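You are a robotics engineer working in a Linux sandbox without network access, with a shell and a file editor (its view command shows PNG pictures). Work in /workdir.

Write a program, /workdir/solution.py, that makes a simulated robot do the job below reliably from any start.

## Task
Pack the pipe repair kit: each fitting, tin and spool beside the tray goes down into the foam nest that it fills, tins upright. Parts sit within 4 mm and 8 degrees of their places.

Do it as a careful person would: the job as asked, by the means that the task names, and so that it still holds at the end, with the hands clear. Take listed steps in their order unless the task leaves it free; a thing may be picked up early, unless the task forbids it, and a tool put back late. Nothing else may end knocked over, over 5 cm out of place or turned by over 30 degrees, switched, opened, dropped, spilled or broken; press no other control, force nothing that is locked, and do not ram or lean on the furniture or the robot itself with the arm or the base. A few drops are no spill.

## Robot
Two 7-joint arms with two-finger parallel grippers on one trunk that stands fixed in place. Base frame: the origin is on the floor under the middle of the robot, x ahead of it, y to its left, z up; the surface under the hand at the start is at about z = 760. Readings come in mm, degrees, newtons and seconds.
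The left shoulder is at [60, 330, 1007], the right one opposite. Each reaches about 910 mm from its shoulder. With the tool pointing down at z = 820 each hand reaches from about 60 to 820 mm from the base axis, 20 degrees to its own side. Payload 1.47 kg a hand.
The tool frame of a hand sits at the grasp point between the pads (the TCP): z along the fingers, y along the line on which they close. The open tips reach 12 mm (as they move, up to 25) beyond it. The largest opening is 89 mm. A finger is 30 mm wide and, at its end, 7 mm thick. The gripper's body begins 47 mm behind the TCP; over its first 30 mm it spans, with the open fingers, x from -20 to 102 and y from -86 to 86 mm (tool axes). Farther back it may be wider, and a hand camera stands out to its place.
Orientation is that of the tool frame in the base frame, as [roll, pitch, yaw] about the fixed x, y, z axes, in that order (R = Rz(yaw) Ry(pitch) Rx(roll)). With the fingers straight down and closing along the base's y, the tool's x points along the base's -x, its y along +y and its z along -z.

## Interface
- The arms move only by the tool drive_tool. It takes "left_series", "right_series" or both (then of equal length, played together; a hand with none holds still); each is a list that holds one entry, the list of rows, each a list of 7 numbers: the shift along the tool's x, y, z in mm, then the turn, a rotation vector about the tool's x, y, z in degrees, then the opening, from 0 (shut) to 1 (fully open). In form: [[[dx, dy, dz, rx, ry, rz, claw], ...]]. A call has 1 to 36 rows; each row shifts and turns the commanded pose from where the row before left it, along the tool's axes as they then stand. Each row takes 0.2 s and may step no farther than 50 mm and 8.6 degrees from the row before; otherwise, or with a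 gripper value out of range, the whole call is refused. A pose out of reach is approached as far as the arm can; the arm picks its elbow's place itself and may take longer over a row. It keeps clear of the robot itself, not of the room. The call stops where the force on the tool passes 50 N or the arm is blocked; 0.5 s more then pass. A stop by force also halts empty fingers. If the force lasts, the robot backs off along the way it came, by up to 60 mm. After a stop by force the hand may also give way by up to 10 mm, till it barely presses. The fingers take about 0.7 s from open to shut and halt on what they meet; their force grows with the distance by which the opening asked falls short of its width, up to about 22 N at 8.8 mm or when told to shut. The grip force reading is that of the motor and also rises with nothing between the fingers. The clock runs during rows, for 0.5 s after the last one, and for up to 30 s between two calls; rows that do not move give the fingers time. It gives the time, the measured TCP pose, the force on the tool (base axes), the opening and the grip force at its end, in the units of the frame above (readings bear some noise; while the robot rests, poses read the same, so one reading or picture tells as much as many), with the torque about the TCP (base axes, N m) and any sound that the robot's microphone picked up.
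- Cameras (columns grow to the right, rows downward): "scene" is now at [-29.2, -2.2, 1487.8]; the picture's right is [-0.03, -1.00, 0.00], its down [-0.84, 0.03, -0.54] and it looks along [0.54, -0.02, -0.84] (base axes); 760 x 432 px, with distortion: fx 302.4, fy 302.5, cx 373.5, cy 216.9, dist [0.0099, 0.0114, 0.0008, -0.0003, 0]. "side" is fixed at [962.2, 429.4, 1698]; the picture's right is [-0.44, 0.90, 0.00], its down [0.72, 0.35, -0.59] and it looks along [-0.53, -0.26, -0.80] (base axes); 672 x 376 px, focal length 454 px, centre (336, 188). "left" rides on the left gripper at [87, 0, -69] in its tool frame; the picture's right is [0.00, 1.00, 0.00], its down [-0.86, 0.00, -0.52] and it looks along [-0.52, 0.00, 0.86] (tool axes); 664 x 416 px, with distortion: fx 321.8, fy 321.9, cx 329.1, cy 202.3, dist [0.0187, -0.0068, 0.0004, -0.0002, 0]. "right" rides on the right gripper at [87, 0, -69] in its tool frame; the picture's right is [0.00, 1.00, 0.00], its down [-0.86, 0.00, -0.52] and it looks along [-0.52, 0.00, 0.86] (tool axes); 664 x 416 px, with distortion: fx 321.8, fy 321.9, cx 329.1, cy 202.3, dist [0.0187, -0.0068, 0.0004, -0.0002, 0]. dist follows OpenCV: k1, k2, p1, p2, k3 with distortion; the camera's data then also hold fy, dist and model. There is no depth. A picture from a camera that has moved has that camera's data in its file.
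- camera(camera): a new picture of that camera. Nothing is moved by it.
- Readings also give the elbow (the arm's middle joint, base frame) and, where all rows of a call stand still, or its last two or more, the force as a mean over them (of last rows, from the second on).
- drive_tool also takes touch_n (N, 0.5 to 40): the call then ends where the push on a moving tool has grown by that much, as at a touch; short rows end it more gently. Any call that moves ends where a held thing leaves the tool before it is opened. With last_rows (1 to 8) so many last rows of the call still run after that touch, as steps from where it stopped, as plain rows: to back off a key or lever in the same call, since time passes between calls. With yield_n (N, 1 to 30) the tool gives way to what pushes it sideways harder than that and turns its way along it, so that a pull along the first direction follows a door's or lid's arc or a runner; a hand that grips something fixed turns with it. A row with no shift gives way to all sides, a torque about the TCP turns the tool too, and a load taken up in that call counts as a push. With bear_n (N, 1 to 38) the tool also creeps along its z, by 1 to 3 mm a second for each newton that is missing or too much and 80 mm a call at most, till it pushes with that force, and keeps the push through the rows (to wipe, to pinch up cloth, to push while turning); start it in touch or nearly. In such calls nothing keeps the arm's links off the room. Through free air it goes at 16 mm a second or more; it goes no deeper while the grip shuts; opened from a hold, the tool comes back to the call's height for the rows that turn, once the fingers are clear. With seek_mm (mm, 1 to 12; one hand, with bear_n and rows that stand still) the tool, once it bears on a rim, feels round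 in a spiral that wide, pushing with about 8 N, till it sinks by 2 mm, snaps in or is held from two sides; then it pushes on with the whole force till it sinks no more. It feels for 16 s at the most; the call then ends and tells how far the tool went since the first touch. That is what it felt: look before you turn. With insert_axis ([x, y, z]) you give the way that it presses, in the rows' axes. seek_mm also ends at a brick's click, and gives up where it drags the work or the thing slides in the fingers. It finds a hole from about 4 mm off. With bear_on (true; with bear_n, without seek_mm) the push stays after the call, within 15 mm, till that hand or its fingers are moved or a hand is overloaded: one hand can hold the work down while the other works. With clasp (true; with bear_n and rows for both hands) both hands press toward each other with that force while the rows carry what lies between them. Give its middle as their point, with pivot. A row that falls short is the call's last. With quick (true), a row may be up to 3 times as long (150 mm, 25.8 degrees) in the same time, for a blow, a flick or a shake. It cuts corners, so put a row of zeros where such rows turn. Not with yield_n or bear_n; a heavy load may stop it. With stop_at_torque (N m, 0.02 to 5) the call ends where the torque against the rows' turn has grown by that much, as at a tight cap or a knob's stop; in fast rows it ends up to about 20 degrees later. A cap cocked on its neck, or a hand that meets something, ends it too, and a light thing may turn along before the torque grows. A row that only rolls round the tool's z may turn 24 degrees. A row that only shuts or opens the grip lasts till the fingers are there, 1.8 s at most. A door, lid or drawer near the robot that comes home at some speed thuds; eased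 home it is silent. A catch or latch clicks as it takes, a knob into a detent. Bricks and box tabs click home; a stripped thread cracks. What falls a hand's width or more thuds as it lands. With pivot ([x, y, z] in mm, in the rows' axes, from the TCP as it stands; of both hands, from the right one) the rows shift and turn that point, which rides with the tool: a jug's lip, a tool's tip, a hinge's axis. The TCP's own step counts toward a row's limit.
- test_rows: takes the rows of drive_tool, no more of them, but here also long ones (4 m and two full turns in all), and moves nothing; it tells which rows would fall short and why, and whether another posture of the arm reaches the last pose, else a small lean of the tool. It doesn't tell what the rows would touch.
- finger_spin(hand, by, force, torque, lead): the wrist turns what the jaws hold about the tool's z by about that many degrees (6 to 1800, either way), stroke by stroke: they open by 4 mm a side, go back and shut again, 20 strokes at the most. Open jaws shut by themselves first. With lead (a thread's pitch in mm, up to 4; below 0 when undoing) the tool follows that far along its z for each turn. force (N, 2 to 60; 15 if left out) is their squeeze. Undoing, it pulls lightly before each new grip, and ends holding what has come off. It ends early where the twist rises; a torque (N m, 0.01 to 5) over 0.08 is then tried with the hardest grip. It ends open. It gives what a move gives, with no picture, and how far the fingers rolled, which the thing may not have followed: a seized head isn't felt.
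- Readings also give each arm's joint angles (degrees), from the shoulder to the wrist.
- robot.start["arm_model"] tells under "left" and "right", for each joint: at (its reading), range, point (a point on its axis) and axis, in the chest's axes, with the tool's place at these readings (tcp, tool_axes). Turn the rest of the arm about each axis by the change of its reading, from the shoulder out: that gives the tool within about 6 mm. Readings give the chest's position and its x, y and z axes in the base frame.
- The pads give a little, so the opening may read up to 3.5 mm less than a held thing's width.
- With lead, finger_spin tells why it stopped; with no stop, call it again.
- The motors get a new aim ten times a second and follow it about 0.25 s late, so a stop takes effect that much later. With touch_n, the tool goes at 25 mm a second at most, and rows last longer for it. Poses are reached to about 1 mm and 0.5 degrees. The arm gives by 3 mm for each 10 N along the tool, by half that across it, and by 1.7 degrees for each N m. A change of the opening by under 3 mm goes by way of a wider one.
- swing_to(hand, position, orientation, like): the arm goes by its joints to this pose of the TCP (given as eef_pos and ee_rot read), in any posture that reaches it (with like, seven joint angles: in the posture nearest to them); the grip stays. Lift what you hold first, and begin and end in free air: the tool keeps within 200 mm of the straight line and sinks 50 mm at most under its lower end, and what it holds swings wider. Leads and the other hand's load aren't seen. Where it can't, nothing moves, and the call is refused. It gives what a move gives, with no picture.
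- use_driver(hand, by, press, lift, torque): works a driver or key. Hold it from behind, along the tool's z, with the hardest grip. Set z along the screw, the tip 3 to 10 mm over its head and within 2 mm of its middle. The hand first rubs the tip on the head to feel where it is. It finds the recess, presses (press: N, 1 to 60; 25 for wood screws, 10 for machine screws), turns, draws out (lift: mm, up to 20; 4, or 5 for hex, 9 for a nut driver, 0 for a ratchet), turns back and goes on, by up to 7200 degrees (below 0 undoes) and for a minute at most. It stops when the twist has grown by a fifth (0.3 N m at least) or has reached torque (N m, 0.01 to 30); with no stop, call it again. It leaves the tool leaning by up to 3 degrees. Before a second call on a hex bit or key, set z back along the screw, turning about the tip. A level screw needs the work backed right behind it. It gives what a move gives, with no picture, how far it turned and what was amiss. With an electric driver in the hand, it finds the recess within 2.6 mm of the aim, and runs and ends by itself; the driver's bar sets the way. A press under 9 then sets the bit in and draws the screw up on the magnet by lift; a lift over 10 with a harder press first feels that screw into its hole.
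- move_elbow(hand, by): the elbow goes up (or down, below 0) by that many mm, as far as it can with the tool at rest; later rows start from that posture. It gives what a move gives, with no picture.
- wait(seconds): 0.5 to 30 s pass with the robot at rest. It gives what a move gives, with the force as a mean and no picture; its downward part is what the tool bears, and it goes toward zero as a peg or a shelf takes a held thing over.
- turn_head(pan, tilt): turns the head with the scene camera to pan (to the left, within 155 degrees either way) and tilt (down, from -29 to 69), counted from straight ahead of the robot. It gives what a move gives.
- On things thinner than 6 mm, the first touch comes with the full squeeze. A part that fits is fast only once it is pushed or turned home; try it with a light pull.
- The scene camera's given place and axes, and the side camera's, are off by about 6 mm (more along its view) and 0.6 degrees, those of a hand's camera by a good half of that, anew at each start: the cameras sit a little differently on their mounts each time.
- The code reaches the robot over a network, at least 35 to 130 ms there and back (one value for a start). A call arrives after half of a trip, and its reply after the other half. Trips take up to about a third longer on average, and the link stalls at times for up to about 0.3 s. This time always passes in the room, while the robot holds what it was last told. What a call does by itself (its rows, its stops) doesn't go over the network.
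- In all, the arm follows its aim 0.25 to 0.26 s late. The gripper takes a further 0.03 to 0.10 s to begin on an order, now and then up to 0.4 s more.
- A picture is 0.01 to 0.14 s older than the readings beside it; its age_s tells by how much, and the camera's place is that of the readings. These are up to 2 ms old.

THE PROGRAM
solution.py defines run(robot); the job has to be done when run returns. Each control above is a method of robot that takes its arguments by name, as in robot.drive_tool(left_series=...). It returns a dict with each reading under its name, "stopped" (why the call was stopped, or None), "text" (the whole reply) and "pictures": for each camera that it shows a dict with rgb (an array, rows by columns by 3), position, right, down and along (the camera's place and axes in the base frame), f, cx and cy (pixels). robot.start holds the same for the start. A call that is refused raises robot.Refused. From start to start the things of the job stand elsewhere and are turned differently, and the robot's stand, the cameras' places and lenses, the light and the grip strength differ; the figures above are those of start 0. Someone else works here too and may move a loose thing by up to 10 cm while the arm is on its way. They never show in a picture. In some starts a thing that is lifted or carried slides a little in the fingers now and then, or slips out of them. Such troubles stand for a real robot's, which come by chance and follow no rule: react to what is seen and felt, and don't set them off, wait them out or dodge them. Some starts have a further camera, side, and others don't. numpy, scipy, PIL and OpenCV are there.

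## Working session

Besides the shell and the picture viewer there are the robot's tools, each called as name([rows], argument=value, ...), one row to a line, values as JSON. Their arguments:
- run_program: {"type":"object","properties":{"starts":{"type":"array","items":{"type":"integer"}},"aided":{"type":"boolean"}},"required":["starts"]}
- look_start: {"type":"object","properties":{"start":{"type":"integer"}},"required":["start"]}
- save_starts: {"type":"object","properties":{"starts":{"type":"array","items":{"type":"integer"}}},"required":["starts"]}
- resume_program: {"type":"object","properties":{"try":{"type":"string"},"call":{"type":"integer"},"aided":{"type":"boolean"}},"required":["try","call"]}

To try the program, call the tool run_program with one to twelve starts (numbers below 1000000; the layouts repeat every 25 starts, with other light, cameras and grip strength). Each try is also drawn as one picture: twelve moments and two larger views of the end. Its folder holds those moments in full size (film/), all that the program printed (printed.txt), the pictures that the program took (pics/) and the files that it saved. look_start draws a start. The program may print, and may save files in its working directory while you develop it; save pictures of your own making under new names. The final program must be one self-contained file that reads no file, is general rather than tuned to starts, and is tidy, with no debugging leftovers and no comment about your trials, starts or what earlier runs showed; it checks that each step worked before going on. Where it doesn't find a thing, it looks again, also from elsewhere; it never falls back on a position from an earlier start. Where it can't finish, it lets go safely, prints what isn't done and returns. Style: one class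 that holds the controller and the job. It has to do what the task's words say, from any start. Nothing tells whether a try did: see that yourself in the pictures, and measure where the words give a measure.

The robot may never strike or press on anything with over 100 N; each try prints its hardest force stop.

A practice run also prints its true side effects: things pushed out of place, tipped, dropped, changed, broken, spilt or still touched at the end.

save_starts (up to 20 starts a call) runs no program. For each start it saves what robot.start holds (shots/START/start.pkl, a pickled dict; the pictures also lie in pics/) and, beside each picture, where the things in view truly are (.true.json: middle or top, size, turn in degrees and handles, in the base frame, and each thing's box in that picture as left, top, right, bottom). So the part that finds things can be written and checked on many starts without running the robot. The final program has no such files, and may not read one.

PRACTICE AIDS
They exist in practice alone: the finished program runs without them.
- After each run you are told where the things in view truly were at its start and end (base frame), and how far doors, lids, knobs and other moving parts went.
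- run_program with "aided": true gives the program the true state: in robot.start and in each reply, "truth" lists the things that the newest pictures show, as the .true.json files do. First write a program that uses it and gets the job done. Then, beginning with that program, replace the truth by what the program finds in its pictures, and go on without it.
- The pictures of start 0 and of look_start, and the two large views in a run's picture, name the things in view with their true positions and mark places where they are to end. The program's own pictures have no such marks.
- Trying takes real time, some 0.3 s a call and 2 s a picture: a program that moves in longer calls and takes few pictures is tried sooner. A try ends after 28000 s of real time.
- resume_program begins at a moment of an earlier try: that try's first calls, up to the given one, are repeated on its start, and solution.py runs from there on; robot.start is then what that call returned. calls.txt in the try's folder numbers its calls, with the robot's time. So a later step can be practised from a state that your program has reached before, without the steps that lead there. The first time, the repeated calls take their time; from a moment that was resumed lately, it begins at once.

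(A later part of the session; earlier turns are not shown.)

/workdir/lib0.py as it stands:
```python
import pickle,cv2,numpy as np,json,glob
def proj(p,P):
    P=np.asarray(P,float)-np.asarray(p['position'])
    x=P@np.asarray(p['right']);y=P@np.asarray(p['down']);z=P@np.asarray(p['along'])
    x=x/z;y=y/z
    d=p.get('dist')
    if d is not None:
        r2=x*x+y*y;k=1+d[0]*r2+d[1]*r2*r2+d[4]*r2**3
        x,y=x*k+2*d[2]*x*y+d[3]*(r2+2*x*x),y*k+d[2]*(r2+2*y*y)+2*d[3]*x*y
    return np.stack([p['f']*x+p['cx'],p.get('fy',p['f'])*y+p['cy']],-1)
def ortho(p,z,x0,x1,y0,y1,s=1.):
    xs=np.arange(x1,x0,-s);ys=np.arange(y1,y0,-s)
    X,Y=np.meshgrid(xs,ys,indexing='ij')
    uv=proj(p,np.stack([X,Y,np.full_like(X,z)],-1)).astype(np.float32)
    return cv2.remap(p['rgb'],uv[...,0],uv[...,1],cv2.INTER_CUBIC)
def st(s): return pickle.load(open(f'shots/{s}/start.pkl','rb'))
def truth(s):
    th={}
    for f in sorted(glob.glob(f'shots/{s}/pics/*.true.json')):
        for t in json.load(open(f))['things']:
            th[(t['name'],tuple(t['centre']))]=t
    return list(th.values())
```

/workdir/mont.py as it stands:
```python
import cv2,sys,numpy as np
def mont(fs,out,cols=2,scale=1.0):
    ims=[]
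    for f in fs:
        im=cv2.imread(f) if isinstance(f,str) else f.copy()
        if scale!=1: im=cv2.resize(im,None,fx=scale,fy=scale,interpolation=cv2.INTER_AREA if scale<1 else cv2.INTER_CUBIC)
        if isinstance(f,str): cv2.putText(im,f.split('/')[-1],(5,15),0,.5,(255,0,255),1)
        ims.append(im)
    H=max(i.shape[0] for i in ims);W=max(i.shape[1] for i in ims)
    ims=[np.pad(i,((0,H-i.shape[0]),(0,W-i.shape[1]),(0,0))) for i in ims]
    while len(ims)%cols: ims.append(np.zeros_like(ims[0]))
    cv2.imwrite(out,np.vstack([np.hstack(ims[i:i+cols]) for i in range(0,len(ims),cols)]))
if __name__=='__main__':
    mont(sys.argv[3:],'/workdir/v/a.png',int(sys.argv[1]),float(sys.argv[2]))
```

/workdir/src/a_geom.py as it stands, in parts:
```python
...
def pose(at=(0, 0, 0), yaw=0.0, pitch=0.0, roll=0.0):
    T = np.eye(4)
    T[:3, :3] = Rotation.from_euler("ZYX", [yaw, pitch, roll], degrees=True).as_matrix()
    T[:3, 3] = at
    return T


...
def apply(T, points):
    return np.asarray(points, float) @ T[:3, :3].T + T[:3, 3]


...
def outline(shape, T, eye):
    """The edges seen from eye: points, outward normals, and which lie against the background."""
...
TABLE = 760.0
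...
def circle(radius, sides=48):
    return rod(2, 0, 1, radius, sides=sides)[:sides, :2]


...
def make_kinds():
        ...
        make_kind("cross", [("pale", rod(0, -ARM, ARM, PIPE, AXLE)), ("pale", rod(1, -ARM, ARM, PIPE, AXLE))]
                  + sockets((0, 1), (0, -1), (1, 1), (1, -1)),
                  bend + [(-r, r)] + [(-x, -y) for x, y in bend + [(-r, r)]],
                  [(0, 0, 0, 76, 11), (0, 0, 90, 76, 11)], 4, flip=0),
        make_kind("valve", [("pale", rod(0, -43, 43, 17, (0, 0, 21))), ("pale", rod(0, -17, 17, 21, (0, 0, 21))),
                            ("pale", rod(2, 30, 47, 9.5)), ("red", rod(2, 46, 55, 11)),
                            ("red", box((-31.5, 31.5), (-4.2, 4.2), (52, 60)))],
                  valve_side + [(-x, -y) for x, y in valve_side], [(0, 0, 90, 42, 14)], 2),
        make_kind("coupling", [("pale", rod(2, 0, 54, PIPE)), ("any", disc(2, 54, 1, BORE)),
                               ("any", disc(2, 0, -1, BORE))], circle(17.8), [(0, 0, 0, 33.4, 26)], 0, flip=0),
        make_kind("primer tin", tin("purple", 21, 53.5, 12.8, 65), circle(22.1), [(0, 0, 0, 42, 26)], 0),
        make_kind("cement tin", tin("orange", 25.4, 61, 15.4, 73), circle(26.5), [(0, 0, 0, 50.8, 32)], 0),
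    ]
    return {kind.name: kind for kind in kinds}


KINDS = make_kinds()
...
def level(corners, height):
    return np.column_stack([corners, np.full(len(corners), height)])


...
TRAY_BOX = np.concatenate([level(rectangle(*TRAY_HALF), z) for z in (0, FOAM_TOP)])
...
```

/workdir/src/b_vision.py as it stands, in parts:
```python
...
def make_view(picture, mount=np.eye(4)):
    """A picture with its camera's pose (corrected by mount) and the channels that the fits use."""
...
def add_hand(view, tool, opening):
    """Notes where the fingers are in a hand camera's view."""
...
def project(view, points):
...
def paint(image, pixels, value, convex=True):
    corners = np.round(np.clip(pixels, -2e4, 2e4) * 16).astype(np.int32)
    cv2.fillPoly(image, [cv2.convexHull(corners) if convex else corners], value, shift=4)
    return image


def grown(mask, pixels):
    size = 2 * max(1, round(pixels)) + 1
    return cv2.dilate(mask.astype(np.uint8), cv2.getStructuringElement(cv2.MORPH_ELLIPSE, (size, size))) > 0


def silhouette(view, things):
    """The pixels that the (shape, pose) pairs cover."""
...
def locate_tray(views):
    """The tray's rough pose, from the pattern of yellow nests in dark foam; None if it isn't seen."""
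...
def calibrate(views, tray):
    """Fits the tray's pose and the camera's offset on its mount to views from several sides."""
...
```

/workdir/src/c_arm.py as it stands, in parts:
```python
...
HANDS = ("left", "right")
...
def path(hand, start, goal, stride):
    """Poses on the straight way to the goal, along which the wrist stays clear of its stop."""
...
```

View /workdir/v/a.png

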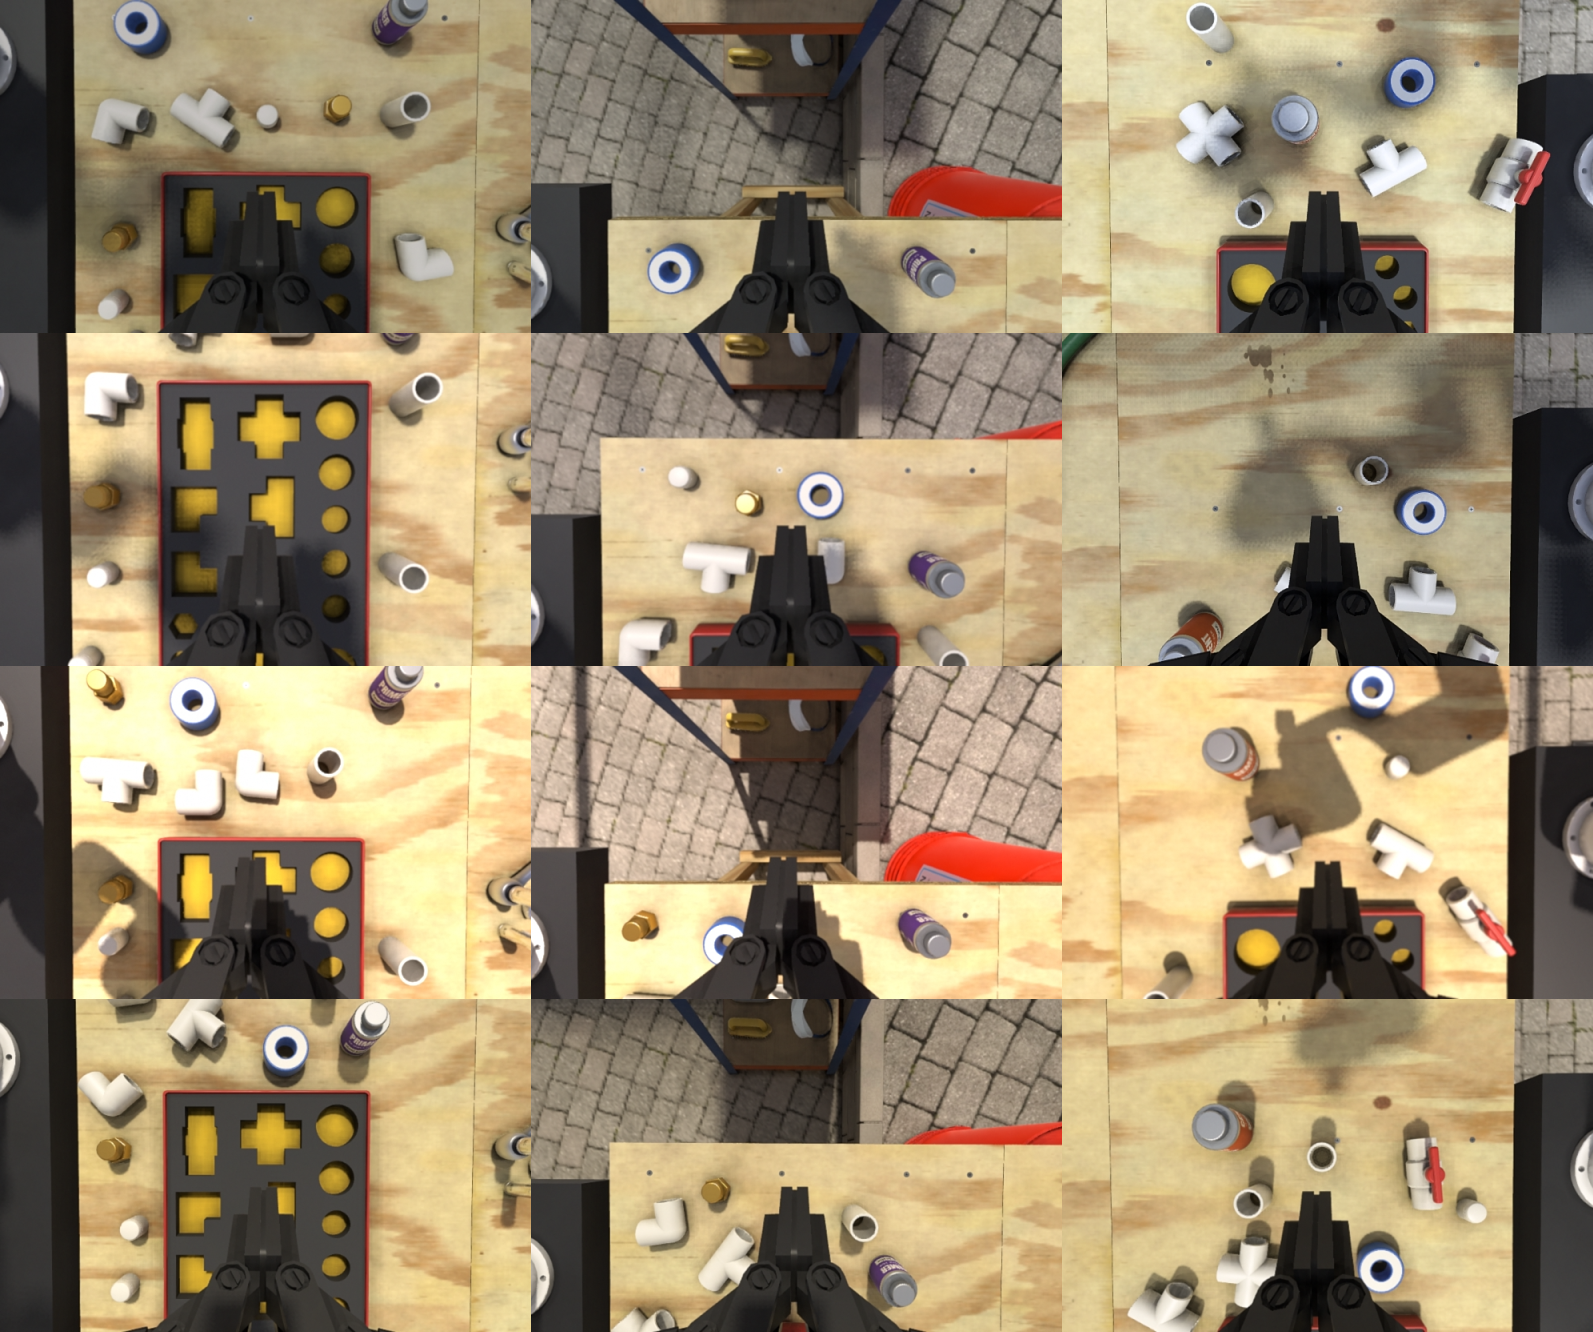

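```bash
cd /workdir; cat > dev.py <<'E'
import sys,time,pickle,glob,os
exec(open('/workdir/src/a_geom.py').read()+open('/workdir/src/b_vision.py').read()+open('/workdir/src/c_arm.py').read())
from lib0 import truth,st
from mont import mont
np.set_printoptions(suppress=True,precision=2,linewidth=160)
NM={'cement tin':'cement tin','primer tin':'primer tin','slip coupling':'coupling','thread tape spool':'spool','slip cross':'cross','slip tee':'tee','red-handled valve':'valve','slip elbow':'elbow','brass hex plug':'plug','pipe end cap':'cap'}
def mkview(h,p,l,mount=np.eye(4)):
    v=add_hand(make_view(p,mount),pose(l[h+'_eef_pos'],*l[h+'_ee_rot'][::-1]),l[h+'_width']);v.rgb=p['rgb'];v.hand=h
    return v
def true_parts(s):
    out=[]
    for t in truth(s%25):
        k=KINDS[NM[t['name']]];T=pose(yaw=t['yaw']);c=apply(T,k.shape.centre)
        out.append((k,pose((t['centre'][0]-c[0],t['centre'][1]-c[1],TABLE),t['yaw'])))
    return out
def draw(v,things,scale=1):
    im=np.ascontiguousarray(v.rgb[:,:,::-1])
    if scale!=1: im=cv2.resize(im,None,fx=scale,fy=scale,interpolation=cv2.INTER_CUBIC)
    for k,T in things:
        pts,n,o=outline(k.shape,T,v.T[:3,3])
        for a,b in zip((project(v,pts)+.5)*scale-.5,o): cv2.circle(im,tuple(np.round(a).astype(int)),0,(0,255,0) if b else (255,0,255),-1)
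    return im
def crop(v,im,c,half,scale=1):
    u=np.round((project(v,c)+.5)*scale).astype(int);h=int(half*scale)
    return cv2.getRectSubPix(im,(2*h,2*h),(float(u[0]),float(u[1])))
SURVEYS=sorted(glob.glob('/workdir/runs/00[67]_start*'))
def survey(r):
    L=pickle.load(open(r+'/log.pkl','rb'));V={}
    c=r+'/cal.pkl'
    if not os.path.exists(c):
        C={}
        for h in HANDS:
            vs=[mkview(*x) for x in L if x[0]==h];C[h]=calibrate(vs,locate_tray(vs))
        pickle.dump(C,open(c,'wb'))
    C=pickle.load(open(c,'rb'))
    return int(r.split('start')[1]),C['left'][0],{h:[mkview(*x,C[h][1]) for x in L if x[0]==h] for h in HANDS}
E
cat > t5.py <<'E'
from dev import *
ims=[]
for r in SURVEYS:
    s,tray,V=survey(r);P=true_parts(s)
    for h in HANDS:
        im=np.full((260,260,3),255,np.uint8);S={}
        for v in V[h]:
            allp=grown(silhouette(v,[(k.shape,T) for k,T in P]),4)|v.finger_mask
            tb=paint(np.zeros(v.size,np.uint8),project(v,apply(tray,level(np.array([(-220,-450),(250,-450),(250,420),(-220,420)]),0))),1)>0
            tr=grown(paint(np.zeros(v.size,np.uint8),project(v,apply(tray,TRAY_BOX)),1),4)
            S.setdefault('wood',[]).append(v.tint[tb&~tr&~allp][::20])
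            for names,key in ((('tee','elbow','cross'),'white'),(('coupling',),'coup'),(('plug',),'brass')):
                m=~grown(~silhouette(v,[(k.shape,T) for k,T in P if k.name in names]),2)&~v.finger_mask
                S.setdefault(key,[]).append(v.tint[m][::3])
        for key,col in (('wood',(0,150,200)),('white',(255,0,0)),('coup',(0,180,0)),('brass',(0,0,255))):
            a=np.concatenate(S[key]);x=((a[:,2]-a[:,1]/3-3.5)/2.1*259).astype(int).clip(0,259);y=((0.3-a[:,1])/1.5*259).astype(int).clip(0,259)
            im[y,x]=col
        cv2.line(im,(0,52),(259,52),(200,200,200));cv2.putText(im,'%d %s'%(s,h),(3,250),0,.5,(0,0,0));im[:,-1]=0;im[-1]=0
        ims.append(im)
mont(ims,'v/a.png',6,1)
E
python t5.py
```

```text
(no output)
```

View /workdir/v/a.png

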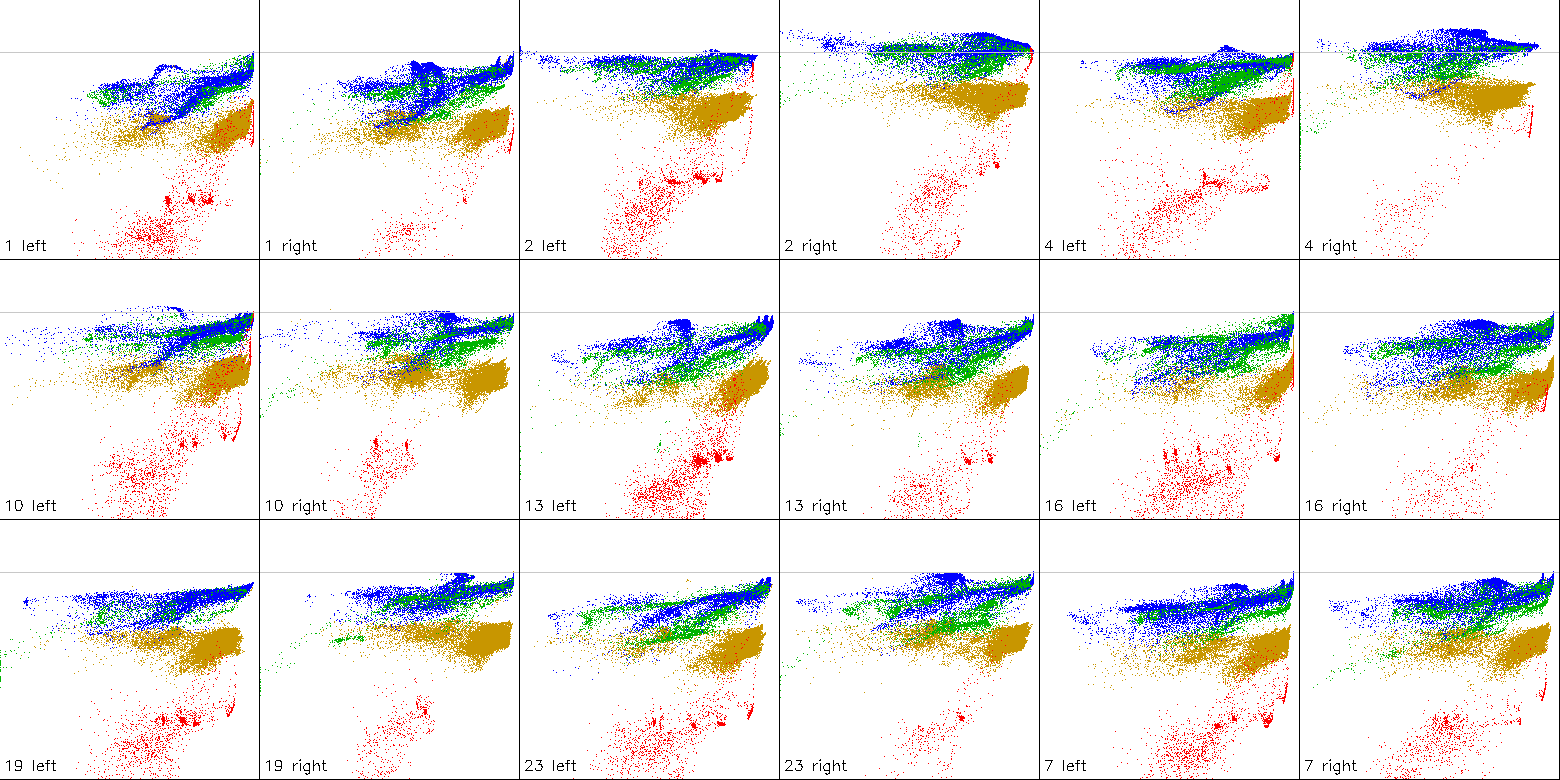

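```bash
cd /workdir; cat > t6.py <<'E'
from dev import *
for r in SURVEYS:
    s,tray,V=survey(r);P=true_parts(s)
    for h in HANDS:
        o=[]
        for v in V[h]:
            tb=paint(np.zeros(v.size,np.uint8),project(v,apply(tray,level(np.array([(-220,-450),(250,-450),(250,420),(-220,420)]),0))),1)>0
            tr=grown(paint(np.zeros(v.size,np.uint8),project(v,apply(tray,TRAY_BOX)),1),4)
            a=v.tint[tb&~tr&~v.finger_mask];o.append('%.2f %.2f %.2f'%(*np.median(a,0)[:2],np.percentile(a[:,2],70)))
        print(s,h[0],' | '.join(o))
E
python t6.py
```

```text
1 l 0.14 -0.42 5.35 | 0.12 -0.37 5.38 | 0.13 -0.40 5.36 | 0.14 -0.41 5.35 | 0.13 -0.39 5.34 | 0.12 -0.37 5.39
1 r 0.14 -0.42 5.29 | 0.15 -0.38 5.14 | 0.14 -0.40 5.33 | 0.13 -0.41 5.24 | 0.13 -0.40 5.18 | 0.13 -0.40 5.29
2 l 0.08 -0.33 5.11 | 0.07 -0.30 5.11 | 0.08 -0.32 5.07 | 0.08 -0.30 5.07 | 0.08 -0.29 5.17 | 0.08 -0.27 5.21
2 r 0.05 -0.26 5.32 | 0.05 -0.23 5.28 | 0.05 -0.24 5.32 | 0.05 -0.25 5.30 | 0.04 -0.23 5.32 | 0.04 -0.23 5.38
4 l 0.12 -0.33 5.26 | 0.11 -0.31 5.23 | 0.12 -0.32 5.31 | 0.12 -0.33 5.34 | 0.12 -0.31 5.32 | 0.12 -0.29 5.30
4 r 0.07 -0.25 5.04 | 0.06 -0.22 5.02 | 0.07 -0.24 5.07 | 0.06 -0.24 5.08 | 0.06 -0.24 5.18 | 0.06 -0.23 5.24
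10 l 0.11 -0.36 5.19 | 0.10 -0.33 5.24 | 0.10 -0.34 5.35 | 0.11 -0.34 5.31 | 0.10 -0.33 5.30 | 0.10 -0.31 5.25
10 r 0.10 -0.37 5.30 | 0.10 -0.34 5.12 | 0.10 -0.35 5.32 | 0.10 -0.37 5.21 | 0.09 -0.36 5.26 | 0.09 -0.35 5.24
13 l 0.14 -0.41 5.23 | 0.13 -0.38 5.29 | 0.13 -0.39 5.26 | 0.14 -0.39 5.26 | 0.12 -0.37 5.29 | 0.12 -0.35 5.34
13 r 0.13 -0.41 5.26 | 0.14 -0.39 5.24 | 0.14 -0.40 5.29 | 0.13 -0.40 5.34 | 0.12 -0.38 5.35 | 0.11 -0.38 5.28
16 l 0.14 -0.39 5.38 | 0.15 -0.38 5.35 | 0.13 -0.37 5.38 | 0.05 -0.32 5.46 | 0.09 -0.33 5.42 | 0.05 -0.30 5.45
16 r 0.15 -0.40 5.27 | 0.16 -0.40 5.17 | 0.12 -0.36 5.41 | 0.14 -0.40 5.38 | 0.14 -0.38 5.37 | 0.09 -0.36 5.40
19 l 0.12 -0.41 5.18 | 0.11 -0.37 5.03 | 0.12 -0.39 5.16 | 0.12 -0.39 5.26 | 0.12 -0.38 5.22 | 0.12 -0.37 5.26
19 r 0.11 -0.37 5.37 | 0.09 -0.34 5.29 | 0.11 -0.35 5.29 | 0.10 -0.37 5.33 | 0.10 -0.36 5.25 | 0.10 -0.35 5.26
23 l 0.13 -0.42 5.24 | 0.13 -0.41 5.22 | 0.12 -0.40 5.28 | 0.13 -0.40 5.23 | 0.12 -0.39 5.26 | 0.12 -0.37 5.22
23 r 0.11 -0.38 5.32 | 0.11 -0.37 5.08 | 0.10 -0.36 5.30 | 0.09 -0.37 5.26 | 0.09 -0.36 5.32 | 0.08 -0.34 5.39
7 l 0.13 -0.44 5.24 | 0.13 -0.41 5.17 | 0.12 -0.41 5.34 | 0.13 -0.42 5.27 | 0.12 -0.40 5.29 | 0.11 -0.38 5.31
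7 r 0.14 -0.41 5.24 | 0.13 -0.37 5.24 | 0.13 -0.39 5.32 | 0.12 -0.40 5.22 | 0.12 -0.39 5.30 | 0.12 -0.40 5.32
```

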